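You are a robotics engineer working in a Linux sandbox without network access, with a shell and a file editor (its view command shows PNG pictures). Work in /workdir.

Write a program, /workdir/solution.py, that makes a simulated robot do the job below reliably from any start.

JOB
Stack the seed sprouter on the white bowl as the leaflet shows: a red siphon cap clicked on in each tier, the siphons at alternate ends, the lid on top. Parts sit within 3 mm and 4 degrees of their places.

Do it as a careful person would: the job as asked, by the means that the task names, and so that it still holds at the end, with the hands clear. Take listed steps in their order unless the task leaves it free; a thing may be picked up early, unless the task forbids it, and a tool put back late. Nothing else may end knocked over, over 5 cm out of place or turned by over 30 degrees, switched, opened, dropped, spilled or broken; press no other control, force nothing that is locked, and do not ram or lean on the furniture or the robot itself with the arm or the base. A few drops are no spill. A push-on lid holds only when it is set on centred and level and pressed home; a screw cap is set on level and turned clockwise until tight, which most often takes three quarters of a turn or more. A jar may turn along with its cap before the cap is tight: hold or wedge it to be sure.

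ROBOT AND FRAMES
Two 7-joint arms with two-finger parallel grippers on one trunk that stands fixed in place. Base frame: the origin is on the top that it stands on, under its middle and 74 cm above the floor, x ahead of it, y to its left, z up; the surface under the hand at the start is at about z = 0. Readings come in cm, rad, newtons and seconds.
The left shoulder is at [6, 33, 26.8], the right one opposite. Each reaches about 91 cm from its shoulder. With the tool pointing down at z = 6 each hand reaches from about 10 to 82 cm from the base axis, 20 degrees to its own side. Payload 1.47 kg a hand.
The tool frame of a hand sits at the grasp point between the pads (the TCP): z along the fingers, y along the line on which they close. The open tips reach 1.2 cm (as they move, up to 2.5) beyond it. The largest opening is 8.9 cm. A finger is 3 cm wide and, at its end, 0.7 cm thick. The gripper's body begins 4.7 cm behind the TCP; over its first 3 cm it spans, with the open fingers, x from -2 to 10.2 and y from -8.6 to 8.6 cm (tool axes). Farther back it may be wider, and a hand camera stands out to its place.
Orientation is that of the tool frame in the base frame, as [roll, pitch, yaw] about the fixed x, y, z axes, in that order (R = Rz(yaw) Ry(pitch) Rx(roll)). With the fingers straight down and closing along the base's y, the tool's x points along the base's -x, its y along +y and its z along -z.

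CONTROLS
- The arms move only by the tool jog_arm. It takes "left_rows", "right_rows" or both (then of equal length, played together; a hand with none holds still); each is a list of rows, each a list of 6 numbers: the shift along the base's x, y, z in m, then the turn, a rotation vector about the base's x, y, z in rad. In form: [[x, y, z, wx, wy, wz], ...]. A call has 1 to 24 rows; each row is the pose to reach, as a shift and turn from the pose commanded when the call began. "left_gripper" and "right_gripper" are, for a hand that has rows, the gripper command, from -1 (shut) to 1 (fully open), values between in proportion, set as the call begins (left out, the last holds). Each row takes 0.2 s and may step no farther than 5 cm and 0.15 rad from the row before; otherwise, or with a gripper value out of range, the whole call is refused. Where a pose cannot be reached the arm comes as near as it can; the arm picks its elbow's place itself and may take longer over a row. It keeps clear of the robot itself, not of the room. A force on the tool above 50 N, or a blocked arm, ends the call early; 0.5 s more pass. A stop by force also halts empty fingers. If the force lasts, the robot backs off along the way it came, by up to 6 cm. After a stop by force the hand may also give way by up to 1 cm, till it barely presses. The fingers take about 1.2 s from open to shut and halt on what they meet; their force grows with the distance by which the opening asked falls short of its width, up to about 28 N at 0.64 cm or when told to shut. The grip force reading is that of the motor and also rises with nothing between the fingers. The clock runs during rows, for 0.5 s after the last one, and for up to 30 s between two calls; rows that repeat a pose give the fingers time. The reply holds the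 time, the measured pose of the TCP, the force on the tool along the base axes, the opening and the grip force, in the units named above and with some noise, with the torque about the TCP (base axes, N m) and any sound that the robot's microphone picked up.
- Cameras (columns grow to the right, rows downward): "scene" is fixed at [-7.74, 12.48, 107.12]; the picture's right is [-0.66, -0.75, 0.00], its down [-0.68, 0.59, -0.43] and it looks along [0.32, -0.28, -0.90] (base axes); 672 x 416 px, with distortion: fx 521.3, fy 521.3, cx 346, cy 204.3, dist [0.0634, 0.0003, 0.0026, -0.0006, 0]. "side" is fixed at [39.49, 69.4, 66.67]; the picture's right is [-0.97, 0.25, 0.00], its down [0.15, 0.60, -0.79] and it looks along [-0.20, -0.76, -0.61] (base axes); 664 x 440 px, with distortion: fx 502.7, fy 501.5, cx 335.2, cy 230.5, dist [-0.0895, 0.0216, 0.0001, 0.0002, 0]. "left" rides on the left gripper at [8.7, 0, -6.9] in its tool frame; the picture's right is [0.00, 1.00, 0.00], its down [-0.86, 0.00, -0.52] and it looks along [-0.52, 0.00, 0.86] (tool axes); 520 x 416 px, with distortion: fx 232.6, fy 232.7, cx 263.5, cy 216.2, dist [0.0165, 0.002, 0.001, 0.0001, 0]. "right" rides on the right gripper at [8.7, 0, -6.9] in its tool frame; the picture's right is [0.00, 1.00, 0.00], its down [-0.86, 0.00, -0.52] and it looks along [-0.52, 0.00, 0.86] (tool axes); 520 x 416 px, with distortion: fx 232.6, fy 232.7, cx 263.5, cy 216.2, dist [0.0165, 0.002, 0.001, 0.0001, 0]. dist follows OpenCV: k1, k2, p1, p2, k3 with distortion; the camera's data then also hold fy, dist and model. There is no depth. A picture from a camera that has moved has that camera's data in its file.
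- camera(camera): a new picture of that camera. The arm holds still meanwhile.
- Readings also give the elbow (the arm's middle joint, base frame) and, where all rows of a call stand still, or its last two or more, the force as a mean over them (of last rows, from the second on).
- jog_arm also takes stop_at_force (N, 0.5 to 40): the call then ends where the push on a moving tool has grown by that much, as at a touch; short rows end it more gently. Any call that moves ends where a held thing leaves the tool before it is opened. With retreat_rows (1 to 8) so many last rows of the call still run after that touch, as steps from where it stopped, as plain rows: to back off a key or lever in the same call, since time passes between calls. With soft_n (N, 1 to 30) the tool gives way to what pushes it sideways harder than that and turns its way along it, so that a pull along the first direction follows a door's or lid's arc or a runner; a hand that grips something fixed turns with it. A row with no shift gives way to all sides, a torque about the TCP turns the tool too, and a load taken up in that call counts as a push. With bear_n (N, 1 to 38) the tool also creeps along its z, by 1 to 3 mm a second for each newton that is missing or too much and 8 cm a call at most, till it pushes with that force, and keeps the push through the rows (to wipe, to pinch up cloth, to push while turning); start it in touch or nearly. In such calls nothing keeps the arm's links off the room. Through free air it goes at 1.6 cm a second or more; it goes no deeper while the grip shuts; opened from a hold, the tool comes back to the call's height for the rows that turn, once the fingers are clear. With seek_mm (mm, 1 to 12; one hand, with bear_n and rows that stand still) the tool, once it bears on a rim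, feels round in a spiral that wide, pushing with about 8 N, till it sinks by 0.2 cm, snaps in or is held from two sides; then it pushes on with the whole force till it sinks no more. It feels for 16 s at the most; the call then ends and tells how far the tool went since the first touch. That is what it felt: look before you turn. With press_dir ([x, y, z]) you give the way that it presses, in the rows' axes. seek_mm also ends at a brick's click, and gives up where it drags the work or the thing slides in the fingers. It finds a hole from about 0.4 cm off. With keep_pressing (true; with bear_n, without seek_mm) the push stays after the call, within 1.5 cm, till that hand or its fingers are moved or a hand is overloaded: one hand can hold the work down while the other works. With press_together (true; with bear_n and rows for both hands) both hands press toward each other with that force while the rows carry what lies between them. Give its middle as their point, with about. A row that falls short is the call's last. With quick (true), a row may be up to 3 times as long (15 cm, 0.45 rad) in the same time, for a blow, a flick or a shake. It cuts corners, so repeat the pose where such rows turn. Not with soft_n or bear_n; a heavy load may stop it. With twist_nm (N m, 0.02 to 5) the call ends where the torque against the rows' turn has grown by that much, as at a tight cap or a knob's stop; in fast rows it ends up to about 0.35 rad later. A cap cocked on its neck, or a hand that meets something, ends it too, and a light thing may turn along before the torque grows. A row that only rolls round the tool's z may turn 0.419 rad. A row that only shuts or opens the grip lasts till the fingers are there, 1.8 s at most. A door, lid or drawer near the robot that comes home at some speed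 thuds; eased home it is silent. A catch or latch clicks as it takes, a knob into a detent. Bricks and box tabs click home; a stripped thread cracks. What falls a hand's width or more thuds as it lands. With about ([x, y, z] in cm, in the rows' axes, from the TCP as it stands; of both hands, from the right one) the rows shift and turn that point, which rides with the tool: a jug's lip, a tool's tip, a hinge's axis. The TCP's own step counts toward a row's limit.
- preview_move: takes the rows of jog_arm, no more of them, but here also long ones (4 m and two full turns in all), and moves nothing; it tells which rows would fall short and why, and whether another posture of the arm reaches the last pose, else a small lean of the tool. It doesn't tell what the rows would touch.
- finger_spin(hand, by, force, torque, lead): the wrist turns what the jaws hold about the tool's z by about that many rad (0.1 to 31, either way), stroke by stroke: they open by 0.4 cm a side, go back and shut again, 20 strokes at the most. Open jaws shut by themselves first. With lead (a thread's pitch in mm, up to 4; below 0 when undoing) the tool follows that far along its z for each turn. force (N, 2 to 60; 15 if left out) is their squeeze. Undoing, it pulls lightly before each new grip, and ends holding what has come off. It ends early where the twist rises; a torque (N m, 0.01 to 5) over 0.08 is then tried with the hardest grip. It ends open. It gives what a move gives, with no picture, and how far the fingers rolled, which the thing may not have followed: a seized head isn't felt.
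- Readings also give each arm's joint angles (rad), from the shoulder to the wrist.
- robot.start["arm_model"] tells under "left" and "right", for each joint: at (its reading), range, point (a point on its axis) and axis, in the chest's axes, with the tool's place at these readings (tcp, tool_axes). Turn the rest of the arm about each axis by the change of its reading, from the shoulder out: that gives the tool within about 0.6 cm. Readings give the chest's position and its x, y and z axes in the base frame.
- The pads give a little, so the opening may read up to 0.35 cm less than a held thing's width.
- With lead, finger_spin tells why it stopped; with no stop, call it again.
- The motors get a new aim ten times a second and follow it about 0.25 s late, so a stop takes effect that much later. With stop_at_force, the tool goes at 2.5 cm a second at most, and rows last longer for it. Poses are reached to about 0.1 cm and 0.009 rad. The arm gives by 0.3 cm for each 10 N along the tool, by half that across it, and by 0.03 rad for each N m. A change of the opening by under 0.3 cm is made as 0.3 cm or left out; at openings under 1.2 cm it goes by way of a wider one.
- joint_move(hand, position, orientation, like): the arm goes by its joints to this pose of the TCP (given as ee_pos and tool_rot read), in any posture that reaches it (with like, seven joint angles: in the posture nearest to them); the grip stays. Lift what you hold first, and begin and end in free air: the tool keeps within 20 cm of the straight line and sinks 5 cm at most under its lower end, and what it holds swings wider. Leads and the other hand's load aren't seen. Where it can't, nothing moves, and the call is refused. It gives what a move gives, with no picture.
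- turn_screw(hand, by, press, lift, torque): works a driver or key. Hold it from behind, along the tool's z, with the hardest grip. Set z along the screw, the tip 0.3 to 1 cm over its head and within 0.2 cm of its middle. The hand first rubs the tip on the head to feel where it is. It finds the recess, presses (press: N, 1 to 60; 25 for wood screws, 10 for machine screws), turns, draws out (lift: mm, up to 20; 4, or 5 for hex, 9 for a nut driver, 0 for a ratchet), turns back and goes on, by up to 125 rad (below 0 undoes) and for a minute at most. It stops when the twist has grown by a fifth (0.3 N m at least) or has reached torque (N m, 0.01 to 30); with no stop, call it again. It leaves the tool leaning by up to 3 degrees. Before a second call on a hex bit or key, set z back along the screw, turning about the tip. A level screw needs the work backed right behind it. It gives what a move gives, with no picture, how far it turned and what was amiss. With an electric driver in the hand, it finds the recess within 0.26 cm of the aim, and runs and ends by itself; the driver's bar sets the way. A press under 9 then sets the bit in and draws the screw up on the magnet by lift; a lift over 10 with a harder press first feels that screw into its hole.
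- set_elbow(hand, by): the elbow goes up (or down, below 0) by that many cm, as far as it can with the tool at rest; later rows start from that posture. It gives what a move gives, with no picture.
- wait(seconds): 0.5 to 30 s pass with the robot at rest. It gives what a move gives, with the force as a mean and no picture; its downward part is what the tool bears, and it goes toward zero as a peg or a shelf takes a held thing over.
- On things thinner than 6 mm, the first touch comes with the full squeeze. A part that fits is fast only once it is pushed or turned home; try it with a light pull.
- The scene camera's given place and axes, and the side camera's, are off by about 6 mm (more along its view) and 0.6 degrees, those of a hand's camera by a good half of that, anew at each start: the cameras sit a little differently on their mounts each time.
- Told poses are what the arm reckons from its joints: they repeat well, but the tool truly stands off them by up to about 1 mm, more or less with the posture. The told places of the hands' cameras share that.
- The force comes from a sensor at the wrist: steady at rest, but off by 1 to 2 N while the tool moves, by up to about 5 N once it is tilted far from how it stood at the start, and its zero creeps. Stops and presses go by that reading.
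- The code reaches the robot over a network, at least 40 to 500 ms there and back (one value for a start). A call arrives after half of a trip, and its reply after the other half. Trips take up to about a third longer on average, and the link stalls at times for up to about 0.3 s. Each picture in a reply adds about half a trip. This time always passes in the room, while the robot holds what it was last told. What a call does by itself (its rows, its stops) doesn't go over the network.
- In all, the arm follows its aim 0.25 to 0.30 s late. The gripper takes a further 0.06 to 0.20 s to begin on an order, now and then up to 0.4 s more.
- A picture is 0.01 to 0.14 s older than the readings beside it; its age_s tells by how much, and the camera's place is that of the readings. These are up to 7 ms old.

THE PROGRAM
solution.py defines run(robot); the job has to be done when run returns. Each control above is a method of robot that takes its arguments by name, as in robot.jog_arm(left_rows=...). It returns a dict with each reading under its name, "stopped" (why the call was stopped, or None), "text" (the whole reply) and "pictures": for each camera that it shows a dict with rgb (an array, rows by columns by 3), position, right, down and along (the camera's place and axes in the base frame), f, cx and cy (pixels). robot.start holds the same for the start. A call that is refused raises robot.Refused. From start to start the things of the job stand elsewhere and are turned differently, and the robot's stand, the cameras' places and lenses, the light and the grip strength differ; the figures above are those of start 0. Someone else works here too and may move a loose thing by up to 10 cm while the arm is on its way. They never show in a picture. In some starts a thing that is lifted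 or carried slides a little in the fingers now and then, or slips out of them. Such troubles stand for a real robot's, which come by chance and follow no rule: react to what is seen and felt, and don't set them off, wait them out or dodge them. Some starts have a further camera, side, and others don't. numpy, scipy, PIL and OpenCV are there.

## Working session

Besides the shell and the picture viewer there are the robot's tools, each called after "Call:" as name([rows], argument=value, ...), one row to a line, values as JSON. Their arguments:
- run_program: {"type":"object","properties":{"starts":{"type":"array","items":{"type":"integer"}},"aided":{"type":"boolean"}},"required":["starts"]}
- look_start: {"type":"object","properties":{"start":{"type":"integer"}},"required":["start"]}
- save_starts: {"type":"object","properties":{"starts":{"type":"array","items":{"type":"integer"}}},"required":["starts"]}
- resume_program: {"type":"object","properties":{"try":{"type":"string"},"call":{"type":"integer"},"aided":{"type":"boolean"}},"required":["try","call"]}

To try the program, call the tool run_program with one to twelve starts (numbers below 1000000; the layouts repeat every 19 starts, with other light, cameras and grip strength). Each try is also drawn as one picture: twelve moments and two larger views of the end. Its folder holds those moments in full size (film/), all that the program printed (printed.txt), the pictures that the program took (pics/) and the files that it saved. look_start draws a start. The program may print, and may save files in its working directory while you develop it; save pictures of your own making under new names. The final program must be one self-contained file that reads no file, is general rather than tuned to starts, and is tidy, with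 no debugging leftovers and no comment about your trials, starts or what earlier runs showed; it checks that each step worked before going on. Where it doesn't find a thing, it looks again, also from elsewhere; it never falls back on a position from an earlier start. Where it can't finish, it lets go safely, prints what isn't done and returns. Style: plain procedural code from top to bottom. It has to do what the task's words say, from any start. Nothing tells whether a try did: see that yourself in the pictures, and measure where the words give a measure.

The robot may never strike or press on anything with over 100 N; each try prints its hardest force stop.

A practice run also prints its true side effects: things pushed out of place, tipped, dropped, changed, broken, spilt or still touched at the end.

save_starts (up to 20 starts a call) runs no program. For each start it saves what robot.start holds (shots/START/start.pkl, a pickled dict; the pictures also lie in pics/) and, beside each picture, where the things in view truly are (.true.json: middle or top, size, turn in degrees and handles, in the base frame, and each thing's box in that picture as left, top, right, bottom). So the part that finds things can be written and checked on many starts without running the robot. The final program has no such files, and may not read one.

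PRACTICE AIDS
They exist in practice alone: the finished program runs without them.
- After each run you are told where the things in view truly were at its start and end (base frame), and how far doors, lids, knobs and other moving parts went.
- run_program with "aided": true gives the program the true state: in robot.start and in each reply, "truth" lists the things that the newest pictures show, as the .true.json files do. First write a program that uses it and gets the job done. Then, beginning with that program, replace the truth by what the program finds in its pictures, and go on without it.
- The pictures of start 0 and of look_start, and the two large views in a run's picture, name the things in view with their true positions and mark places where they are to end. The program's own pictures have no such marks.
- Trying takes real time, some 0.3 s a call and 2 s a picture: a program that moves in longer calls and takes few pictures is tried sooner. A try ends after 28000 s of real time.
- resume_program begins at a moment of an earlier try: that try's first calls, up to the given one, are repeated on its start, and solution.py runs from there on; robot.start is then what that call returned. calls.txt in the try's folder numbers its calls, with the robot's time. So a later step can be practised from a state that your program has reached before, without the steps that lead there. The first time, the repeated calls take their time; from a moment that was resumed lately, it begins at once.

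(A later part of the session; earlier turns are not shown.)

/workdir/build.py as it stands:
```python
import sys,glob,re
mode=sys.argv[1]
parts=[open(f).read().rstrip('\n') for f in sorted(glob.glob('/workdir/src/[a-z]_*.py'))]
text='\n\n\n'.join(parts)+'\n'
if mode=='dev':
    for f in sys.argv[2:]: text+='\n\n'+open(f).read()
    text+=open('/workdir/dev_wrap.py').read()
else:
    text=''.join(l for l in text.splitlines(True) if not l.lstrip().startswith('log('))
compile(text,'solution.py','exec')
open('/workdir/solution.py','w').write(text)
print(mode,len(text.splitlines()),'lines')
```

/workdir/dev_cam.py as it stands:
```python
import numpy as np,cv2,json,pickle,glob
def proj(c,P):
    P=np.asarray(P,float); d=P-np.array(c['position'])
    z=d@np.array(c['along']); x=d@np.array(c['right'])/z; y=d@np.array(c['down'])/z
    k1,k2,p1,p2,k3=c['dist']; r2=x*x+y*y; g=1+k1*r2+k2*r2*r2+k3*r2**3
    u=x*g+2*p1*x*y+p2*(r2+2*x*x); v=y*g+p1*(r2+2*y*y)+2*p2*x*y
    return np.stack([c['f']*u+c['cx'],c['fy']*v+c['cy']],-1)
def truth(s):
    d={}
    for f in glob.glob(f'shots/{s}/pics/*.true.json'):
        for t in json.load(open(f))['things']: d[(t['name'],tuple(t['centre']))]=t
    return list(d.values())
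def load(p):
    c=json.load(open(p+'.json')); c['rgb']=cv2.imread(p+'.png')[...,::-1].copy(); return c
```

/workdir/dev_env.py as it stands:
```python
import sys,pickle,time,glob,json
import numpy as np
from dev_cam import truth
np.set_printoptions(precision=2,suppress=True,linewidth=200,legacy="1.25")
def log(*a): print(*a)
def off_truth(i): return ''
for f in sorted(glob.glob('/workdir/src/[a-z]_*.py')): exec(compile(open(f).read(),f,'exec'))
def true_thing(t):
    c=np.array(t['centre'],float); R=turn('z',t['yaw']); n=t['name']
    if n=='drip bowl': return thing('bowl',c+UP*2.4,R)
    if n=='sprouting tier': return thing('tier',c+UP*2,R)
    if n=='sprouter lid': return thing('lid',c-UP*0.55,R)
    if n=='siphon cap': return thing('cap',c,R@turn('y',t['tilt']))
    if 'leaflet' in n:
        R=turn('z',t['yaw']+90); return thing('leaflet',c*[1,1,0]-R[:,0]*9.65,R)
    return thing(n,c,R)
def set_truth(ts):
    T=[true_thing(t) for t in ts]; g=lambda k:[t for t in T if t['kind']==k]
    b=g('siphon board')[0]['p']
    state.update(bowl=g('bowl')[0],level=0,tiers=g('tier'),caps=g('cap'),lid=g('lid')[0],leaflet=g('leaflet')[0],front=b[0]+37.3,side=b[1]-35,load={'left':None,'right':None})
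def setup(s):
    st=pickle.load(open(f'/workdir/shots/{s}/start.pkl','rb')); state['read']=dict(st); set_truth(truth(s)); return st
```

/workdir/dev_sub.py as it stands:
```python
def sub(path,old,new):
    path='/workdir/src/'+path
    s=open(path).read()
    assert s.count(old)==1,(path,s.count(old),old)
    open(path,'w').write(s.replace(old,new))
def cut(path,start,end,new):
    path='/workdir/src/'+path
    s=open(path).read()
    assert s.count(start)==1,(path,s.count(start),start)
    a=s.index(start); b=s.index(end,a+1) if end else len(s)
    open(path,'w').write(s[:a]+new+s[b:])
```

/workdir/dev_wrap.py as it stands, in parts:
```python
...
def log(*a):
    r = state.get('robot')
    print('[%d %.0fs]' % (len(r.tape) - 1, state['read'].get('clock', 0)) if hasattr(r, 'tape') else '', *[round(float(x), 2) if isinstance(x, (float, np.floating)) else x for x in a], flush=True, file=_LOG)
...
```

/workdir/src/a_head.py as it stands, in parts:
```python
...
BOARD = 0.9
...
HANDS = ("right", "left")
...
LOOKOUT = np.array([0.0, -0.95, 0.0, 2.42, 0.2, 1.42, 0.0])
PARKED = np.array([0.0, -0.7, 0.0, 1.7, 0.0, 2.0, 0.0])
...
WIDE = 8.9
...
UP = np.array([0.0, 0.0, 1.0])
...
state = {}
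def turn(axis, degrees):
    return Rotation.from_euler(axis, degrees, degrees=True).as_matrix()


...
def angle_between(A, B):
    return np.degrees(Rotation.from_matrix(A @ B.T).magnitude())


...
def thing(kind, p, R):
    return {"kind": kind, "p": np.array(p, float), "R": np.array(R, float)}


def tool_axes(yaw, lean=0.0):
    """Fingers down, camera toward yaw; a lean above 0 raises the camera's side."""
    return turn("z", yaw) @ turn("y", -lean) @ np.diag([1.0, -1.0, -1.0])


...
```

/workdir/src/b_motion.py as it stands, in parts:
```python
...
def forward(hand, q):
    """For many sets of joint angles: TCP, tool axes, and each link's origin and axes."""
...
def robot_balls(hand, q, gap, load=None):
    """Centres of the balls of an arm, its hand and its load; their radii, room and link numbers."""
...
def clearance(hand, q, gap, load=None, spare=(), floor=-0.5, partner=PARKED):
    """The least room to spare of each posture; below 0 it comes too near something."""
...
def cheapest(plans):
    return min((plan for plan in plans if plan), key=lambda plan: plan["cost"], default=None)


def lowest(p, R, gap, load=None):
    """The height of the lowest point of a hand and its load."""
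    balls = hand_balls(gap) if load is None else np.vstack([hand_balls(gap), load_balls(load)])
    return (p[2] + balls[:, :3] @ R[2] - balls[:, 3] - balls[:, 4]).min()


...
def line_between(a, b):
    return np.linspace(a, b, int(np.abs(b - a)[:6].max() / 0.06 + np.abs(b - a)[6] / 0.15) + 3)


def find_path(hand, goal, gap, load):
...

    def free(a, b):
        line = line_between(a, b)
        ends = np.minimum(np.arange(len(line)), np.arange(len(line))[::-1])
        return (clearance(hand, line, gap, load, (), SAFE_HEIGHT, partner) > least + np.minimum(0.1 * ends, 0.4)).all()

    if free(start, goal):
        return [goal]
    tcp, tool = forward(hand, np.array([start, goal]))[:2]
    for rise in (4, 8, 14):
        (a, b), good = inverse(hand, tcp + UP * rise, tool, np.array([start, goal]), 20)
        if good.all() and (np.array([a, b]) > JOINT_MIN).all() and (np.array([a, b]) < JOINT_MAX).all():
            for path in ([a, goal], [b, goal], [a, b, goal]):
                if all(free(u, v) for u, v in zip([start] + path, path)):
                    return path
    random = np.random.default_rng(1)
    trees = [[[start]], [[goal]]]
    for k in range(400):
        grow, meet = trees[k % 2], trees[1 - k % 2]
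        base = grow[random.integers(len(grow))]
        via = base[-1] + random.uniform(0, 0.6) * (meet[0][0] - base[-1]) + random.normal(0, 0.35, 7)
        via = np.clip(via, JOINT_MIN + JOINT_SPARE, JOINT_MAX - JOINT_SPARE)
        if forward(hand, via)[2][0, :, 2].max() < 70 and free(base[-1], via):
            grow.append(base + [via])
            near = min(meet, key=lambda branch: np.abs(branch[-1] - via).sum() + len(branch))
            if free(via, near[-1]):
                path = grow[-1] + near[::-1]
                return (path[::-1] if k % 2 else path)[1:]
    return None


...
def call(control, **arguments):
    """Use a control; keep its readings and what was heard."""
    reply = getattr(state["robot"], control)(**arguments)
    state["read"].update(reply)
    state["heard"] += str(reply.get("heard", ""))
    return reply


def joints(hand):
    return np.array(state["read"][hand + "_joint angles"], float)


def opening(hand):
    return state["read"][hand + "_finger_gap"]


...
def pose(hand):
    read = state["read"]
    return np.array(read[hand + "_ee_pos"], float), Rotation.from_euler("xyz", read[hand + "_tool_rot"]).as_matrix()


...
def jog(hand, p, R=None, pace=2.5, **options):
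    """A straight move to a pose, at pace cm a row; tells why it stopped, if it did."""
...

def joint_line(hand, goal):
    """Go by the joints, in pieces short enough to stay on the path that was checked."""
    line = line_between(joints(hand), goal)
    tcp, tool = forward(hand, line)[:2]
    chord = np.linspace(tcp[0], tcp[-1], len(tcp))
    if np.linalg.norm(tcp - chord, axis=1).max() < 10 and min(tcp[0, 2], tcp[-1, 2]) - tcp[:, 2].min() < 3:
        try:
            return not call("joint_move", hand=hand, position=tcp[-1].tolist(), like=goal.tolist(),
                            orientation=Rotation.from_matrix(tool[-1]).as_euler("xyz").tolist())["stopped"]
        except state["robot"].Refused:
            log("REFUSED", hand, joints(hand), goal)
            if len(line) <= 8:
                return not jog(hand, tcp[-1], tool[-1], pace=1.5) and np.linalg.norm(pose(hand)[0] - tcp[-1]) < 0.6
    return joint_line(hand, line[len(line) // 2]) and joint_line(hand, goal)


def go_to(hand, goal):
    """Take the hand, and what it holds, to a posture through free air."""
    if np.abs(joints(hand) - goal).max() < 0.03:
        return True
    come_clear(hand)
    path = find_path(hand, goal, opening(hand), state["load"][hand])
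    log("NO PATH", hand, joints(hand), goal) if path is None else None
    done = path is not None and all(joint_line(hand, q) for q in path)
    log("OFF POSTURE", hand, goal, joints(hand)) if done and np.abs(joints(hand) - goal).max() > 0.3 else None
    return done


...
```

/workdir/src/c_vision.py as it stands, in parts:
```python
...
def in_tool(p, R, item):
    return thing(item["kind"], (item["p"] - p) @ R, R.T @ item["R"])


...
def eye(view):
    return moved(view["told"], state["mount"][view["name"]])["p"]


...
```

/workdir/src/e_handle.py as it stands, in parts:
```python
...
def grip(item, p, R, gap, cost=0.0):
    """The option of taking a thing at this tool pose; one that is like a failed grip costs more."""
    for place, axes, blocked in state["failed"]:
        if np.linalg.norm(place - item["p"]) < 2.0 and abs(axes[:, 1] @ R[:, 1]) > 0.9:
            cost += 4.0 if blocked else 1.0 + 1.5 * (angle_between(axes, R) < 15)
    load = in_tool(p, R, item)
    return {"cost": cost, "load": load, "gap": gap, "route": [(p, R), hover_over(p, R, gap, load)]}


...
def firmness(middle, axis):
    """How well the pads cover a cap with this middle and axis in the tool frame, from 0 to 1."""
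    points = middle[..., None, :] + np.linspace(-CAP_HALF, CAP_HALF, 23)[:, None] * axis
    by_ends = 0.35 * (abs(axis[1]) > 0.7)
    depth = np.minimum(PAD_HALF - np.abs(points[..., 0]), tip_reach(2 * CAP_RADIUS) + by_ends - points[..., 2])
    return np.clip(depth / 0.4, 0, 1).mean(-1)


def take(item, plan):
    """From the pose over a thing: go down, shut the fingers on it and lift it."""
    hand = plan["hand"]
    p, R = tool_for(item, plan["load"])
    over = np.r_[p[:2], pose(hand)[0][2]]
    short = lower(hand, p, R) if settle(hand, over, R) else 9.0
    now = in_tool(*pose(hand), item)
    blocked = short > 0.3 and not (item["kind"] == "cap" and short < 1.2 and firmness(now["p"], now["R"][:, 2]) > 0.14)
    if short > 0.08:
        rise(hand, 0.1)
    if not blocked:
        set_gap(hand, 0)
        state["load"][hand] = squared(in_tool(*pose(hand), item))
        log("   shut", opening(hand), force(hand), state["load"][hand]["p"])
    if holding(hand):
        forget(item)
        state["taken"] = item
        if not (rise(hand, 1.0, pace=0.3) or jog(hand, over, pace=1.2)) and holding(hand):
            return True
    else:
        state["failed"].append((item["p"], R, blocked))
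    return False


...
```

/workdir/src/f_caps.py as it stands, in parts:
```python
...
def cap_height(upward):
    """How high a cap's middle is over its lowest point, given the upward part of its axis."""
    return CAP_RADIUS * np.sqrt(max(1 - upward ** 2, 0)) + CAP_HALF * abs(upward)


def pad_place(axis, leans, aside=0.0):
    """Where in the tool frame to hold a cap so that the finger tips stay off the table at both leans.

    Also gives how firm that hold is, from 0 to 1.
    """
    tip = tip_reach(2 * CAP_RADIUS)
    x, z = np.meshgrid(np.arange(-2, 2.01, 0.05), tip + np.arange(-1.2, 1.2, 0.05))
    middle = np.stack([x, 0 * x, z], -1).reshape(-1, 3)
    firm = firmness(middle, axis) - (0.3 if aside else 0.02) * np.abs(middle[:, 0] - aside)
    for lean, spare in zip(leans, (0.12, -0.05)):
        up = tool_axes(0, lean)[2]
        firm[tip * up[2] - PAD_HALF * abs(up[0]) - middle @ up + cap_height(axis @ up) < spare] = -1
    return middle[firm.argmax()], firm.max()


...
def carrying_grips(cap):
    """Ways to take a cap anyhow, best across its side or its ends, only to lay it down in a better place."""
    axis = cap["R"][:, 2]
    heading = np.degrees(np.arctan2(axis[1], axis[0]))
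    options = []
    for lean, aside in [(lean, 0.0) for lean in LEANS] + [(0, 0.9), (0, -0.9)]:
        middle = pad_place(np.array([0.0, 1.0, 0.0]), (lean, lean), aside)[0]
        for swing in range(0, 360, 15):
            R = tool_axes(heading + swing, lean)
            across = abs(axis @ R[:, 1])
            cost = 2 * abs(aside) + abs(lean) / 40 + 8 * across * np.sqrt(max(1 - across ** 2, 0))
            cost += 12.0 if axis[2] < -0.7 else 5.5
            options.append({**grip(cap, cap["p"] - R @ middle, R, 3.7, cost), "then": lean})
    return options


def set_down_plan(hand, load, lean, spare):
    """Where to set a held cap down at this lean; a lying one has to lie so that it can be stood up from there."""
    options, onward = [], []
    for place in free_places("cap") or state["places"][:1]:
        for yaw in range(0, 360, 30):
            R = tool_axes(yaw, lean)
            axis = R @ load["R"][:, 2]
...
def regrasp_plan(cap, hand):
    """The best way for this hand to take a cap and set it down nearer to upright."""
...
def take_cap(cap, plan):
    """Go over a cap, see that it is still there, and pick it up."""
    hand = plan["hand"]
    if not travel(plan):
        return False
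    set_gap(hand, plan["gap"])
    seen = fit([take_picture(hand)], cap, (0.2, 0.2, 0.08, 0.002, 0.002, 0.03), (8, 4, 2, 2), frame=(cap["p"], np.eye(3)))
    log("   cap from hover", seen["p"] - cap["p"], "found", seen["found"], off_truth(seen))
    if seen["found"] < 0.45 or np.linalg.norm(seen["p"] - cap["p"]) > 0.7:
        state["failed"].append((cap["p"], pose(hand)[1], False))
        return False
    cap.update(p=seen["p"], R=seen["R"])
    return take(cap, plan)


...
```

```bash
cd /workdir && cat ex_up.py | head -30; cat > ex_like.py <<'E'
def run(robot):
    state.update(robot=robot, read=dict(robot.start), wood={}, mount={hand: np.zeros(6) for hand in HANDS},
                 load={hand: None for hand in HANDS}, bowl=None, leaflet=None, lid=None, tiers=[], caps=[],
                 level=0, heard="", unreached={hand: [] for hand in HANDS}, front=70.0, side=-62.0)
    for h in HANDS: go_to(h, LOOKOUT)
    for h in HANDS: go_to(h, PARKED)
    def jm(q):
        tcp, tool = forward('right', q)[:2]; a = joints('right')
        try: call("joint_move", hand='right', position=tcp[0].tolist(), like=list(q), orientation=Rotation.from_matrix(tool[0]).as_euler("xyz").tolist())
        except robot.Refused as e: log('refused', e)
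        log(a, q, joints('right'), 'DEV' * int(np.abs(q - joints('right')).max() > 0.1), np.abs(q - joints('right')).max())
    bad = np.array([0.09, -0.72, 0.32, 1.96, -0.79, 1.97, 0.82])
    jm(bad); jm(bad); jm(PARKED)
    for k in range(1, 5): jm(PARKED + (bad - PARKED) * k / 4)
    jm(PARKED); jm(LOOKOUT); jm(bad); jm(PARKED)
    for j in range(7):
        for d in (-0.15, 0.15):
            jm(bad + d * np.eye(7)[j]); jm(PARKED)
    rng = np.random.default_rng(0); n = 0
    while n < 120:
        q = np.array([0.3, -0.6, 0.1, 2.0, 0, 1.6, 0.3]) + rng.normal(0, 0.35, 7)
        if (clearance('right', line_between(joints('right'), q), WIDE, None, (), 30) > 2).all():
            jm(q); n += 1
E
python build.py dev ex_like.py
```

```text
_job = run
def run(robot):
    state.update(robot=robot, read=dict(robot.start), wood={}, mount={hand: np.zeros(6) for hand in HANDS},
                 load={hand: None for hand in HANDS}, bowl=None, leaflet=None, lid=None, tiers=[], caps=[],
                 level=0, clicked=0, capped=False, dot=0.0, heard="", astray=None, taken=None, places=[], failed=[],
                 unreached={hand: [] for hand in HANDS})
    centres, radii = robot_balls("right", joints("right"), WIDE)[:2]
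    state.update(front=62.0, side=min(-47.0, (centres[0, :, 1] - radii).min() - 0.5))
    survey()
    state["front"] -= 18
    for hand, place, yaw, pitch in (("left", (20, 10, 30), 0, 30), ("left", (24, -2, 45), -50, 20), ("left", (22, 30, 45), 0, 15), ("left", (22, 30, 40), 50, 15), ("left", (18, 0, 28), -90, 25)):
        options = []
        for dy in (0, 10, -10, 20, -20):
          for d in ((0,0,0),(5,0,0),(0,5,0),(0,-5,0),(0,0,5),(0,0,-5),(-5,0,0)):
            for roll in (0, 90, 180, 270):
                along = turn("z", yaw + dy) @ turn("y", -pitch) @ np.array([1.0, 0, 0])
                right = turn("z", yaw + dy) @ np.array([0, -1.0, 0])
                C = np.c_[right, np.cross(along, right), along] @ turn("z", roll)
                R = C @ np.c_[[0, 1, 0], CAMERA_DOWN, CAMERA_ALONG].T
                options.append({"cost": abs(dy) / 20 + np.abs(d).sum() / 10 + 0.3 * (roll != 0), "route": [(np.array(place) + d - R @ CAMERA_PLACE, R)]})
        plan = choose(hand, options, WIDE, floor=SAFE_HEIGHT + 4)
        log("plan", plan and plan["posture"])
        if plan and go_to(hand, plan["posture"]):
            take_picture(hand)
dev 1934 lines
```

Call:
run_program(starts=[2], aided=true)

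```text
start 2: the simulator could not run this start; take another
```

```bash
cd /workdir; ls runs | tail -3; ls runs/020* 2>/dev/null; cat runs/020*/printed.txt runs/020*/log.txt 2>/dev/null | head -30
```

```text
019_start38
019_start8
020_start2
log.txt
pics
printed.txt
solution.py
[6 14s] [ 0.  -0.7  0.   1.7 -0.   2.   0. ] [ 0.09 -0.72  0.32  1.96 -0.79  1.97  0.82] [ 0.5  -0.65  0.14  1.93 -0.92  2.16  0.97] DEV 0.41
[7 15s] [ 0.5  -0.65  0.14  1.93 -0.92  2.16  0.97] [ 0.09 -0.72  0.32  1.96 -0.79  1.97  0.82] [ 0.08 -0.72  0.32  1.96 -0.78  1.97  0.82]  0.01
[8 17s] [ 0.08 -0.72  0.32  1.96 -0.78  1.97  0.82] [ 0.  -0.7  0.   1.7  0.   2.   0. ] [-0.  -0.7  0.   1.7  0.   2.  -0. ]  0.0
[9 18s] [-0.  -0.7  0.   1.7  0.   2.  -0. ] [ 0.02 -0.7   0.08  1.76 -0.2   1.99  0.2 ] [ 0.01 -0.7   0.08  1.76 -0.19  1.99  0.2 ]  0.01
[10 19s] [ 0.01 -0.7   0.08  1.76 -0.19  1.99  0.2 ] [ 0.04 -0.71  0.16  1.83 -0.4   1.98  0.41] [ 0.03 -0.71  0.17  1.83 -0.39  1.98  0.4 ]  0.02
[11 20s] [ 0.03 -0.71  0.17  1.83 -0.39  1.98  0.4 ] [ 0.07 -0.71  0.24  1.9  -0.59  1.98  0.61] [ 0.07 -0.72  0.24  1.9  -0.59  1.97  0.61]  0.0
[12 22s] [ 0.07 -0.72  0.24  1.9  -0.59  1.97  0.61] [ 0.09 -0.72  0.32  1.96 -0.79  1.97  0.82] [ 0.07 -0.73  0.33  1.96 -0.78  1.96  0.81]  0.02
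[13 23s] [ 0.07 -0.73  0.33  1.96 -0.78  1.96  0.81] [ 0.  -0.7  0.   1.7  0.   2.   0. ] [ 0.  -0.7  0.   1.7 -0.   2.   0. ]  0.0
[14 25s] [ 0.  -0.7  0.   1.7 -0.   2.   0. ] [ 0.   -0.95  0.    2.42  0.2   1.42  0.  ] [ 0.01 -0.95 -0.    2.42  0.2   1.42  0.01]  0.01
[15 27s] [ 0.01 -0.95 -0.    2.42  0.2   1.42  0.01] [ 0.09 -0.72  0.32  1.96 -0.79  1.97  0.82] [ 0.07 -0.73  0.33  1.97 -0.78  1.95  0.81]  0.02
[16 29s] [ 0.07 -0.73  0.33  1.97 -0.78  1.95  0.81] [ 0.  -0.7  0.   1.7  0.   2.   0. ] [ 0.  -0.7  0.   1.7 -0.   2.   0. ]  0.0
[17 31s] [ 0.  -0.7  0.   1.7 -0.   2.   0. ] [-0.06 -0.72  0.32  1.96 -0.79  1.97  0.82] [ 0.33 -0.65  0.15  1.93 -0.91  2.15  0.96] DEV 0.39
[18 33s] [ 0.33 -0.65  0.15  1.93 -0.91  2.15  0.96] [ 0.  -0.7  0.   1.7  0.   2.   0. ] [-0.  -0.7  0.   1.7 -0.   2.   0. ]  0.0
[19 35s] [-0.  -0.7  0.   1.7 -0.   2.   0. ] [ 0.24 -0.72  0.32  1.96 -0.79  1.97  0.82] [ 0.61 -0.65  0.16  1.93 -0.91  2.15  0.96] DEV 0.37
[20 37s] [ 0.61 -0.65  0.16  1.93 -0.91  2.15  0.96] [ 0.  -0.7  0.   1.7  0.   2.   0. ] [-0.  -0.7 -0.   1.7  0.   2.  -0. ]  0.0
[21 39s] [-0.  -0.7 -0.   1.7  0.   2.  -0. ] [ 0.09 -0.87  0.32  1.96 -0.79  1.97  0.82] [ 0.5  -0.78  0.21  1.92 -0.94  2.19  1.  ] DEV 0.41
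[22 41s] [ 0.5  -0.78  0.21  1.92 -0.94  2.19  1.  ] [ 0.  -0.7  0.   1.7  0.   2.   0. ] [ 0.  -0.7  0.   1.7 -0.   2.   0. ]  0.0
[23 43s] [ 0.  -0.7  0.   1.7 -0.   2.   0. ] [ 0.09 -0.57  0.32  1.96 -0.79  1.97  0.82] [ 0.07 -0.57  0.33  1.96 -0.78  1.96  0.81]  0.02
[24 44s] [ 0.07 -0.57  0.33  1.96 -0.78  1.96  0.81] [ 0.  -0.7  0.   1.7  0.   2.   0. ] [ 0.  -0.7  0.   1.7 -0.   2.  -0. ]  0.0
[25 46s] [ 0.  -0.7  0.   1.7 -0.   2.  -0. ] [ 0.09 -0.72  0.17  1.96 -0.79  1.97  0.82] [ 0.06 -0.72  0.18  1.96 -0.78  1.96  0.81]  0.03
[26 48s] [ 0.06 -0.72  0.18  1.96 -0.78  1.96  0.81] [ 0.  -0.7  0.   1.7  0.   2.   0. ] [ 0.  -0.7  0.   1.7 -0.   2.   0. ]  0.0
[27 50s] [ 0.  -0.7  0.   1.7 -0.   2.   0. ] [ 0.09 -0.72  0.47  1.96 -0.79  1.97  0.82] [ 0.62 -0.59  0.23  1.92 -0.95  2.22  1.01] DEV 0.53
[28 52s] [ 0.62 -0.59  0.23  1.92 -0.95  2.22  1.01] [ 0.  -0.7  0.   1.7  0.   2.   0. ] [ 0.  -0.7 -0.   1.7  0.   2.   0. ]  0.0
[29 54s] [ 0.  -0.7 -0.   1.7  0.   2.   0. ] [ 0.09 -0.72  0.32  1.81 -0.79  1.97  0.82] [ 0.14 -0.71  0.3   1.81 -0.81  1.99  0.84]  0.05
[30 56s] [ 0.14 -0.71  0.3   1.81 -0.81  1.99  0.84] [ 0.  -0.7  0.   1.7  0.   2.   0. ] [ 0.  -0.7 -0.   1.7  0.   2.   0. ]  0.0
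[31 58s] [ 0.  -0.7 -0.   1.7  0.   2.   0. ] [ 0.09 -0.72  0.32  2.11 -0.79  1.97  0.82] [ 0.06 -0.72  0.33  2.11 -0.78  1.96  0.81]  0.03
[32 59s] [ 0.06 -0.72  0.33  2.11 -0.78  1.96  0.81] [ 0.  -0.7  0.   1.7  0.   2.   0. ] [ 0.  -0.7 -0.   1.7 -0.   2.  -0. ]  0.0
[33 59s] refused it found no way there; nothing moved
[33 59s] [ 0.  -0.7 -0.   1.7 -0.   2.  -0. ] [ 0.09 -0.72  0.32  1.96 -0.94  1.97  0.82] [ 0.  -0.7 -0.   1.7 -0.   2.  -0. ] DEV 0.94
[34 60s] [ 0.  -0.7 -0.   1.7 -0.   2.  -0. ] [ 0.  -0.7  0.   1.7  0.   2.   0. ] [ 0.  -0.7 -0.   1.7 -0.   2.   0. ]  0.0
```

Call:
run_program(starts=[21], aided=true)

```text
start 21: the simulator could not run this start; take another
```

```bash
cd /workdir; python build.py final; ls -la --time-style=full-iso runs/020* runs/021* | head -30; tail -n +29 runs/020*/log.txt; cat runs/020*/printed.txt
```

```text
final 1832 lines
runs/020_start2:
total 116
drwxr-xr-x  4 agent agent  4096 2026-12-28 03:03:03.860592435 +0000 .
drwxr-xr-x 42 agent agent  4096 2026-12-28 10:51:18.857777435 +0000 ..
drwxr-xr-x  2 agent agent  4096 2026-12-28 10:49:43.425773410 +0000 .link
-rw-r--r--  1 agent agent  5461 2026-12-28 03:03:55.168594599 +0000 log.txt
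drwxr-xr-x  2 agent agent  4096 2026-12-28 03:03:03.464447435 +0000 pics
-rw-r--r--  1 agent agent     0 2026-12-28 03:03:03.416592416 +0000 printed.txt
-rw-r--r--  1 agent agent 92909 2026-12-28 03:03:02.898963311 +0000 solution.py

runs/021_start21:
total 116
drwxr-xr-x  4 agent agent  4096 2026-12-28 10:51:19.969777482 +0000 .
drwxr-xr-x 42 agent agent  4096 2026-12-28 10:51:18.857777435 +0000 ..
drwxr-xr-x  2 agent agent  4096 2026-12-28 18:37:59.354958450 +0000 .link
-rw-r--r--  1 agent agent  5482 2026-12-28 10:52:10.081779596 +0000 log.txt
drwxr-xr-x  2 agent agent  4096 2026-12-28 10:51:19.408240976 +0000 pics
-rw-r--r--  1 agent agent     0 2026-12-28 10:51:19.347197072 +0000 printed.txt
-rw-r--r--  1 agent agent 92909 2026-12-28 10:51:18.864331797 +0000 solution.py
[33 59s] [ 0.  -0.7 -0.   1.7 -0.   2.  -0. ] [ 0.09 -0.72  0.32  1.96 -0.94  1.97  0.82] [ 0.  -0.7 -0.   1.7 -0.   2.  -0. ] DEV 0.94
[34 60s] [ 0.  -0.7 -0.   1.7 -0.   2.  -0. ] [ 0.  -0.7  0.   1.7  0.   2.   0. ] [ 0.  -0.7 -0.   1.7 -0.   2.   0. ]  0.0
[35 62s] [ 0.  -0.7 -0.   1.7 -0.   2.   0. ] [ 0.09 -0.72  0.32  1.96 -0.64  1.97  0.82] [ 0.08 -0.72  0.33  1.97 -0.64  1.97  0.82]  0.01
[36 64s] [ 0.08 -0.72  0.33  1.97 -0.64  1.97  0.82] [ 0.  -0.7  0.   1.7  0.   2.   0. ] [-0.  -0.7  0.   1.7  0.   2.   0. ]  0.0
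[37 64s] refused it found no way there; nothing moved
[37 64s] [-0.  -0.7  0.   1.7  0.   2.   0. ] [ 0.09 -0.72  0.32  1.96 -0.79  1.82  0.82] [-0.  -0.7  0.   1.7  0.   2.   0. ] DEV 0.82
[38 65s] [-0.  -0.7  0.   1.7  0.   2.   0. ] [ 0.  -0.7  0.   1.7  0.   2.   0. ] [-0.  -0.7  0.   1.7 -0.   2.   0. ]  0.0
[39 67s] [-0.  -0.7  0.   1.7 -0.   2.   0. ] [ 0.09 -0.72  0.32  1.96 -0.79  2.12  0.82] [ 0.07 -0.72  0.33  1.96 -0.78  2.11  0.81]  0.02
[40 69s] [ 0.07 -0.72  0.33  1.96 -0.78  2.11  0.81] [ 0.  -0.7  0.   1.7  0.   2.   0. ] [ 0.  -0.7  0.   1.7  0.   2.   0. ]  0.0
[41 71s] [ 0.  -0.7  0.   1.7  0.   2.   0. ] [ 0.09 -0.72  0.32  1.96 -0.79  1.97  0.67] [ 0.53 -0.65  0.13  1.93 -0.93  2.17  0.83] DEV 0.44
[42 73s] [ 0.53 -0.65  0.13  1.93 -0.93  2.17  0.83] [ 0.  -0.7  0.   1.7  0.   2.   0. ] [ 0.  -0.7 -0.   1.7 -0.   2.   0. ]  0.0
[43 75s] [ 0.  -0.7 -0.   1.7 -0.   2.   0. ] [ 0.09 -0.72  0.32  1.96 -0.79  1.97  0.97] [ 0.52 -0.65  0.13  1.93 -0.92  2.17  1.13] DEV 0.43
[44 77s] [ 0.52 -0.65  0.13  1.93 -0.92  2.17  1.13] [ 0.  -0.7  0.   1.7  0.   2.   0. ] [ 0.  -0.7 -0.   1.7  0.   2.   0. ]  0.0
```

```bash
cd /workdir && rm ex_like.py && cat > /tmp/a.py <<'E'
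import sys,re; sys.path.insert(0,'/workdir')
from dev_env import *
def feat(h,a,b):
    L=np.linspace(a,b,41); tcp,tool,o,fr=forward(h,L)
    tilt=np.degrees(np.arccos(-tool[:,2,2]))
    ch=np.linspace(tcp[0],tcp[-1],41)
    return 'tilt %.0f %.0f max %.0f  z %.1f %.1f min %.1f  off %.1f  turn %.0f dist %.1f dq %.2f'%(tilt[0],tilt[-1],tilt.max(),tcp[0,2],tcp[-1,2],tcp[:,2].min(),np.linalg.norm(tcp-ch,axis=1).max(),angle_between(tool[0],tool[-1]),np.linalg.norm(tcp[0]-tcp[-1]),np.abs(a-b).max())
for l in open('/workdir/runs/020_start2/log.txt'):
    m=re.findall(r'\[([^\]]*)\]',l)
    if len(m)==4:
        a,b,c=[np.array([float(x) for x in s.split()]) for s in m[1:]]
        if np.abs(b-PARKED).max()>0.05: print(m[0],feat('right',a,b),l.split(']')[-1].strip())
seen=set()
for f in sorted(glob.glob('/workdir/runs/*/tape.pkl')):
    t=pickle.load(open(f,'rb')); last={}
    for n,(name,kw,r) in enumerate(t):
        if name=='joint_move' and 'like' in kw:
            h=kw['hand']; a=np.array(last[h+'_joint angles']); b=np.array(kw['like'])
            s=feat(h,a,b)
            if isinstance(r,str) and s[:20] not in seen: seen.add(s[:20]); print('REF',f[14:-9],n,s,a,b)
            elif n==488 and '019_start11' in f: print('DEV',s)
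        if name!='camera' and not isinstance(r,str): last=r
E
timeout 300 python /tmp/a.py
```

```text
6 14s tilt 8 54 max 54  z 54.2 55.5 min 52.4  off 2.6  turn 67 dist 6.0 dq 0.82 DEV 0.41
7 15s tilt 54 54 max 54  z 55.6 55.5 min 55.5  off 0.2  turn 0 dist 0.2 dq 0.41 0.01
9 18s tilt 8 14 max 14  z 54.2 52.8 min 52.8  off 0.2  turn 17 dist 2.5 dq 0.20 0.01
10 19s tilt 14 27 max 27  z 52.8 52.6 min 52.5  off 0.2  turn 18 dist 2.0 dq 0.21 0.02
11 20s tilt 27 40 max 40  z 52.5 53.1 min 52.5  off 0.2  turn 17 dist 1.6 dq 0.21 0.0
12 22s tilt 40 54 max 54  z 53.4 55.5 min 53.4  off 0.2  turn 18 dist 2.3 dq 0.21 0.02
14 25s tilt 8 18 max 18  z 54.2 37.7 min 37.7  off 0.9  turn 13 dist 17.9 dq 0.72 0.01
15 27s tilt 18 54 max 54  z 37.7 55.5 min 37.7  off 3.8  turn 74 dist 21.2 dq 0.99 0.02
17 31s tilt 8 54 max 54  z 54.2 55.5 min 52.4  off 2.6  turn 73 dist 9.1 dq 0.82 DEV 0.39
19 35s tilt 8 54 max 54  z 54.2 55.5 min 52.4  off 2.6  turn 61 dist 3.2 dq 0.82 DEV 0.37
21 39s tilt 8 55 max 55  z 54.2 58.4 min 53.5  off 2.5  turn 69 dist 8.3 dq 0.82 DEV 0.41
23 43s tilt 8 55 max 55  z 54.2 52.1 min 50.8  off 2.5  turn 65 dist 7.6 dq 0.82 0.02
25 46s tilt 8 49 max 49  z 54.2 54.5 min 52.2  off 2.3  turn 68 dist 11.0 dq 0.82 0.03
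27 50s tilt 8 60 max 60  z 54.2 56.0 min 52.5  off 2.7  turn 67 dist 2.1 dq 0.82 DEV 0.53
29 54s tilt 8 53 max 53  z 54.2 60.4 min 54.0  off 2.5  turn 67 dist 7.9 dq 0.82 0.05
31 58s tilt 8 57 max 57  z 54.2 50.7 min 49.6  off 2.7  turn 68 dist 7.8 dq 0.82 0.03
33 59s tilt 8 62 max 62  z 54.2 58.8 min 52.9  off 3.5  turn 75 dist 9.1 dq 0.94 DEV 0.94
35 62s tilt 8 46 max 46  z 54.2 52.6 min 51.6  off 1.8  turn 59 dist 3.8 dq 0.82 0.01
37 64s tilt 8 56 max 56  z 54.2 56.6 min 53.0  off 2.6  turn 64 dist 6.6 dq 0.82 DEV 0.82
39 67s tilt 8 54 max 54  z 54.2 54.8 min 51.9  off 2.7  turn 70 dist 7.3 dq 0.82 0.02
41 71s tilt 8 54 max 54  z 54.2 55.5 min 52.4  off 2.6  turn 62 dist 6.0 dq 0.79 DEV 0.44
43 75s tilt 8 54 max 54  z 54.2 55.5 min 52.4  off 2.6  turn 72 dist 6.0 dq 0.97 DEV 0.43
REF 014_start5 389 tilt 8 12 max 12  z 14.1 13.9 min 13.9  off 0.5  turn 63 dist 7.3 dq 1.47 [ 0.18 -1.11  0.41  3.03  0.24  1.25 -1.29] [-0.11 -1.06 -0.02  3.03  0.06  1.36 -2.76]
REF 015_start38 92 tilt 8 0 max 8  z 39.0 9.7 min 9.7  off 6.6  turn 33 dist 50.5 dq 0.69 [ 0.48  0.    0.25  1.59 -0.14  1.51  0.25] [ 1.11  0.69  0.37  1.49 -0.27  1.01  0.49]
REF 015_start38 111 tilt 8 0 max 8  z 11.4 9.7 min 9.7  off 0.9  turn 17 dist 2.3 dq 0.38 [1.33 0.76 0.01 1.25 0.1  1.23 0.77] [ 1.11  0.69  0.37  1.49 -0.27  1.01  0.76]
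REF 015_start38 166 tilt 60 30 max 60  z 9.2 13.3 min 9.1  off 1.3  turn 154 dist 12.2 dq 3.85 [ 0.91  0.95  0.21  1.28  0.93  1.26 -2.15] [0.89 0.53 0.21 1.73 0.55 0.69 1.71]
REF 015_start38 242 tilt 8 20 max 20  z 11.6 9.5 min 9.5  off 0.4  turn 77 dist 5.7 dq 1.21 [1.32 1.14 0.02 0.58 0.02 1.56 0.28] [1.24 0.98 0.12 0.98 0.27 1.19 1.49]
REF 015_start38 461 tilt 26 25 max 26  z 29.4 9.6 min 9.6  off 4.3  turn 130 dist 34.7 dq 2.24 [ 0.82 -0.02  0.21  2.04 -0.12  0.68  0.54] [ 1.19  0.99  0.17  0.98  0.32  1.19 -1.7 ]
REF 015_start38 554 tilt 8 0 max 8  z 38.0 9.7 min 9.7  off 6.1  turn 46 dist 48.8 dq 0.66 [ 0.52  0.02  0.24  1.6  -0.14  1.48 -0.02] [ 1.1   0.68  0.37  1.5  -0.27  1.01 -0.03]
REF 015_start38 669 tilt 8 40 max 40  z 54.2 9.6 min 9.6  off 9.2  turn 86 dist 45.9 dq 1.23 [-0.  -0.7  0.   1.7  0.   2.   0. ] [-0.93 -0.46  0.06  2.94  0.29  1.34  0.24]
REF 015_start38 698 tilt 17 40 max 40  z 30.6 9.6 min 9.6  off 3.0  turn 43 dist 24.7 dq 0.62 [-0.2  -0.62 -0.28  2.33  0.02  1.65  0.24] [-0.36 -0.54 -0.59  2.95  0.03  1.29  0.49]
REF 015_start38 754 tilt 8 25 max 25  z 11.7 9.6 min 9.0  off 1.8  turn 108 dist 5.6 dq 1.86 [1.32 1.15 0.02 0.56 0.02 1.57 0.29] [ 1.03  1.04  0.49  0.99  0.02  1.17 -1.58]
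REF 015_start38 909 tilt 8 22 max 22  z 11.7 14.1 min 11.3  off 1.7  turn 138 dist 24.6 dq 2.03 [ 1.4   0.69 -0.01  1.42 -0.12  0.95 -2.21] [ 1.48  0.73 -0.53  1.38 -0.04  1.19 -0.18]
REF 015_start38 943 tilt 12 25 max 25  z 27.5 9.6 min 9.6  off 2.6  turn 83 dist 37.2 dq 1.10 [ 0.69  0.69  0.31  0.99  0.    1.4  -0.48] [ 1.04  1.04  0.48  0.98  0.03  1.18 -1.59]
REF 017_start10 299 tilt 25 108 max 108  z 34.1 45.9 min 33.9  off 8.5  turn 98 dist 42.3 dq 1.35 [ 1.01 -0.48  0.44  2.15 -0.2   1.6   1.76] [ 0.43 -0.76  0.32  2.82 -1.55  1.81  2.38]
REF 017_start10 301 tilt 68 108 max 108  z 37.5 45.9 min 37.5  off 2.0  turn 45 dist 17.6 dq 0.68 [ 0.71 -0.62  0.39  2.49 -0.87  1.7   2.07] [ 0.43 -0.76  0.32  2.82 -1.55  1.81  2.38]
REF 018_start10 10 tilt 52 115 max 115  z 28.8 35.2 min 28.8  off 5.4  turn 103 dist 23.2 dq 0.96 [ 0.73 -0.36  0.05  2.37 -0.56  1.85 -0.96] [ 1.52  0.23  0.06  2.32 -1.32  2.28 -1.92]
REF 018_start10 12 tilt 87 115 max 115  z 32.2 35.2 min 32.2  off 1.5  turn 46 dist 15.5 dq 0.45 [ 1.13 -0.05  0.07  2.33 -0.96  2.08 -1.47] [ 1.52  0.23  0.06  2.32 -1.32  2.28 -1.92]
REF 018_start10 21 tilt 79 103 max 103  z 52.1 47.7 min 45.0  off 7.4  turn 113 dist 35.1 dq 1.78 [ 1.3  -0.64 -0.23  2.35 -1.51  0.26 -1.73] [ 1.43 -0.97  0.03  2.87 -1.64  2.04 -2.75]
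REF 018_start10 23 tilt 81 103 max 103  z 45.1 47.7 min 45.0  off 1.9  turn 56 dist 20.8 dq 0.93 [ 1.31 -0.81 -0.07  2.61 -1.55  1.11 -2.24] [ 1.43 -0.97  0.03  2.87 -1.64  2.04 -2.75]
DEV tilt 17 54 max 54  z 29.8 45.4 min 29.8  off 4.4  turn 44 dist 31.5 dq 1.10/tmp/a.py:5: RuntimeWarning: invalid value encountered in arccos
  tilt=np.degrees(np.arccos(-tool[:,2,2]))
```

```bash
cd /workdir && cat dev_sub.py dev_plan.py && cat > /tmp/p.py <<'E'
import sys; sys.path.insert(0,'/workdir')
from dev_sub import *
cut('b_motion.py','def joint_line(hand, goal):','def go_to(hand, goal):','''def joint_line(hand, line):
    """Go along a line of postures.  In a long move the arm may swing its elbow, so those by the wall are kept short."""
    tcp, tool = forward(hand, line)[:2]
    centres, radii = robot_balls(hand, line, WIDE)[:2]
    straight = np.linalg.norm(tcp - np.linspace(tcp[0], tcp[-1], len(tcp)), axis=1).max() < 10
    straight &= min(tcp[0, 2], tcp[-1, 2]) - tcp[:, 2].min() < 3
    short = len(line) <= 8
    if short or (straight and (centres[..., 1] - radii).min() > state["side"] + 6):
        try:
            return not call("joint_move", hand=hand, position=tcp[-1].tolist(), like=line[-1].tolist(),
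                            orientation=Rotation.from_matrix(tool[-1]).as_euler("xyz").tolist())["stopped"]
        except state["robot"].Refused:
            log("REFUSED", hand, joints(hand), line[-1])
            if short:
                return not jog(hand, tcp[-1], tool[-1], pace=1.5) and np.linalg.norm(pose(hand)[0] - tcp[-1]) < 0.6
    half = len(line) // 2
    return joint_line(hand, line[:half + 1]) and joint_line(hand, line[half:])


''')
sub('b_motion.py','all(joint_line(hand, q) for q in path)','all(joint_line(hand, line_between(joints(hand), q)) for q in path)')
sub('b_motion.py','''        if forward(hand, via)[2][0, :, 2].max() < 70 and free(base[-1], via):''','''        _, axes, origins, _ = forward(hand, via)
        if origins[0, :, 2].max() < 78 and axes[0, 2, 2] < max(-0.75, *tool[:, 2, 2]) and free(base[-1], via):''')
sub('b_motion.py','''    tcp, tool = forward(hand, np.array([start, goal]))[:2]
    for rise in (4, 8, 14):''','''    # Try a corner in the way: some joints move first, or last, or the hand goes higher.
    for first in ([1], [1, 3, 5], [0, 2, 4, 6], [0, 2, 3, 4, 5, 6]):
        via = np.where(np.isin(np.arange(7), first), goal, start)
        if forward(hand, via)[1][0, 2, 2] < -0.75 and free(start, via) and free(via, goal):
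            return [via, goal]
    tcp, tool = forward(hand, np.array([start, goal]))[:2]
    for rise in (4, 8, 14):''')
cut('e_handle.py','''    for place, axes, blocked in state["failed"]:''','''    load = in_tool(p, R, item)
    return {"cost": cost''','''    for place, axes, blocked_at in state["failed"]:
        if np.linalg.norm(place - item["p"]) < 2.0:
            alike = abs(axes[:, 1] @ R[:, 1]) > 0.9
            if blocked_at is None:
                cost += alike * (1.0 + 1.5 * (angle_between(axes, R) < 15))
            elif lowest(p, R, gap) < blocked_at + 0.05:
                cost += 2.0 + 2.0 * alike
''')
sub('e_handle.py','''    if short > 0.08:
        rise(hand, 0.1)
    if not blocked:''','''    blocked_at = lowest(*pose(hand), opening(hand)) if blocked else None
    if short > 0.08:
        rise(hand, 0.1)
    if not blocked:''')
sub('e_handle.py','''state["failed"].append((item["p"], R, blocked))''','''state["failed"].append((item["p"], R, blocked_at))''')
sub('f_caps.py','''state["failed"].append((cap["p"], pose(hand)[1], False))''','''state["failed"].append((cap["p"], pose(hand)[1], None))''')
sub('e_handle.py','by_ends = 0.35 *','by_ends = 0.5 *')
sub('f_caps.py','''def pad_place(axis, leans, aside=0.0):
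    """Where in the tool frame to hold a cap so that the finger tips stay off the table at both leans.

    Also gives how firm that hold is, from 0 to 1.
''','''def pad_place(axis, leans, aside=0.0, step=0.0):
    """Where in the tool frame to hold a cap so that the finger tips stay off the table, or a step in it, at both leans.

    Also gives how firm that hold is, from 0 to 1.
''')
sub('f_caps.py','zip(leans, (0.12, -0.05))','zip(leans, (0.12 + step, -0.05))')
sub('f_caps.py','''            options.append({**grip(cap, cap["p"] - R @ middle, R, 3.7, cost), "then": lean})
    return options
''','''            options.append({**grip(cap, cap["p"] - R @ middle, R, 3.7, cost), "then": lean})
    # Next to a board's edge the finger tips have to stay above the board.
    for lean in (0, -15, 15, -30, 30) if cap["p"][2] < cap_height(axis[2]) + BOARD / 2 else ():
        for yaw in range(0, 360, 30) if abs(axis[2]) > 0.96 else (heading + 90, heading - 90):
            R = tool_axes(yaw, lean)
            middle, firm = pad_place(axis @ R, (lean, lean), step=BOARD)
            if firm > 0.15:
                options.append({**grip(cap, cap["p"] - R @ middle, R, 3.7, 7.0 + abs(lean) / 15 - firm), "then": lean})
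    return options
''')
E
python /tmp/p.py && cat > /tmp/a.py <<'E'
import sys; sys.path.insert(0,'/workdir')
from dev_env import *
for lean in (0,15,-15,30): print(lean,pad_place(np.array([0,1.,0]),(lean,lean),step=BOARD),pad_place(UP@tool_axes(0,lean),(lean,lean),step=BOARD))
setup(15)
state.update(failed=[],unreached={'left':[],'right':[]},places=[{**t,'p':t['p']-UP*4} for t in state['tiers']],tiers=[],level=3)
for h in HANDS: state['read'][h+'_joint angles']=PARKED
cap=thing('cap',[17.05,-21.2,0.85],turn('z',-82)@turn('y',90)); cap['sure']=True; state['caps']=[cap]
for k in range(5):
    t=time.time(); plan=cheapest(regrasp_plan(cap,h) for h in HANDS)
    p,R=plan['route'][0]
    print(plan['hand'],plan['cost'],plan['then'],plan['load']['p'],plan['load']['R'][:,2],lowest(p,R,3.7),time.time()-t)
    state['failed'].append((cap['p'],R,0.72 if lowest(p,R,3.7)<0.7 else None))
E
timeout 300 python /tmp/a.py
```

```text
def sub(path,old,new):
    path='/workdir/src/'+path
    s=open(path).read()
    assert s.count(old)==1,(path,s.count(old),old)
    open(path,'w').write(s.replace(old,new))
def cut(path,start,end,new):
    path='/workdir/src/'+path
    s=open(path).read()
    assert s.count(start)==1,(path,s.count(start),start)
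    a=s.index(start); b=s.index(end,a+1) if end else len(s)
    open(path,'w').write(s[:a]+new+s[b:])
from dev_env import *
import dev_env
def log(*a): pass
dev_env.log=log
def setq(hand,q):
    state['read'][hand+'_joint angles']=list(q); state['read'][other(hand)+'_joint angles']=list(PARKED)
def go(plan,load=None,gap=3):
    h=plan['hand']
    if np.abs(joints(h)-PARKED).max()<0.2: pass
    state['read'][other(h)+'_joint angles']=list(PARKED)
    t=time.time(); path=find_path(h,plan['posture'],gap,load)
    setq(h,plan['posture'])
    return 'NOPATH' if path is None else len(path)
def sim(s):
    setup(s); state.update(failed=[],places=[],clicked=0,astray=None,unreached={'left':[],'right':[]})
    [c.update(sure=True) for c in state['caps']]; setq('right',LOOKOUT); out=[]; t0=time.time()
    for level in range(3):
        caps=np.mean([c['p'] for c in state['caps']],0)
        t=min(state['tiers'],key=lambda t:np.linalg.norm(t['p']-caps))
        pl=cheapest(tray_plan(t,h) for h in HANDS)
        if not pl: out.append('T:FAIL'); 
        else:
            a=go(pl); forget(t)
            p2=choose(pl['hand'],seat_options(pl['load']),0.3,spare=stack_parts()); b=go(p2,pl['load'],0.3)
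            out.append('T%s%.1f(%s,%s)'%(pl['hand'][0],pl['cost'],a,b))
        forget(t); state['places'].append({**t,'p':t['p']-UP*4}); state['level']+=1
        cap=min(state['caps'],key=lambda c:np.linalg.norm(c['p']-stack_top()['p']))
        txt='C%d:'%round(tilt_of(cap['R']))
        for k in range(4):
            pl=cheapest(direct_plan(cap,h) for h in HANDS) or cheapest(regrasp_plan(cap,h) for h in HANDS)
            if not pl: txt+='FAIL'; break
            a=go(pl); forget(cap)
            if 'then' not in pl: txt+='D%s%.1f(%s)'%(pl['hand'][0],pl['cost'],a); break
            pl['load']=squared(pl['load']); p2=set_down_plan(pl['hand'],pl['load'],pl['then'],[]); b=go(p2,pl['load'],1.7)
            lean=np.degrees(np.arctan2(pl['route'][0][1][2,0],-pl['route'][0][1][2,2]))
            txt+='%s%s[%.0f>%d%s]%.1f(%s,%s) '%('S' if upright_lean(squared(pl['load'])['R'][:,2]).round()==pl['then'] and pl['gap']<3.5 else 'L',pl['hand'][0],lean,pl['then'],'e' if pl['gap']>3.5 else 's' if abs(pl['load']['R'][1,2])>0.2 else '',pl['cost'],a,b)
            p,R=p2['route'][0]; cap=thing('cap',p+R@pl['load']['p'],R@pl['load']['R']); cap['sure']=True; state['caps'].append(cap)
        forget(cap); out.append(txt)
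    pl=cheapest(tray_plan(state['lid'],h) for h in HANDS)
    out.append('Lid%s%.1f(%s)'%(pl['hand'][0],pl['cost'],go(pl)) if pl else 'Lid:FAIL')
    print(s,' | '.join(out),'%.0fs'%(time.time()-t0),flush=True)
if __name__=='__main__':
    for s in map(int,sys.argv[1:]): sim(s)
0 (array([0. , 0. , 2.7]), 0.7499999999999971) (array([0.  , 0.  , 2.45]), 0.43478260869565166)
15 (array([-1.25, -0.  ,  2.75]), 0.5999999999999965) (array([-1.2, -0. ,  2.5]), 0.3853397637270723)
-15 (array([1.25, 0.  , 2.75]), 0.5999999999999932) (array([1.2, 0. , 2.5]), 0.3853397637270722)
30 (array([-1.25, -0.  ,  2.85]), 0.3499999999999965) (array([-1.35, -0.  ,  2.5 ]), 0.37148102215048207)
left 6.303874725641357 15 [-0.2  0.   2.1] [0.97 0.   0.26] 0.17545599063477854 0.5268220901489258
left 9.20045169035679 -15 [1.25 0.   2.75] [-0.  1. -0.] 1.075067775080322 0.5224153995513916
left 10.303874725641357 15 [-0.2  0.   2.1] [0.97 0.   0.26] 0.17545599063477854 0.5563881397247314
left 11.700451690356788 -15 [1.25 0.   2.75] [-0.  1. -0.] 1.075067775080322 0.5330166816711426
left 14.200451690356788 -15 [1.25 0.   2.75] [-0.  1. -0.] 1.075067775080322 0.7158863544464111
```

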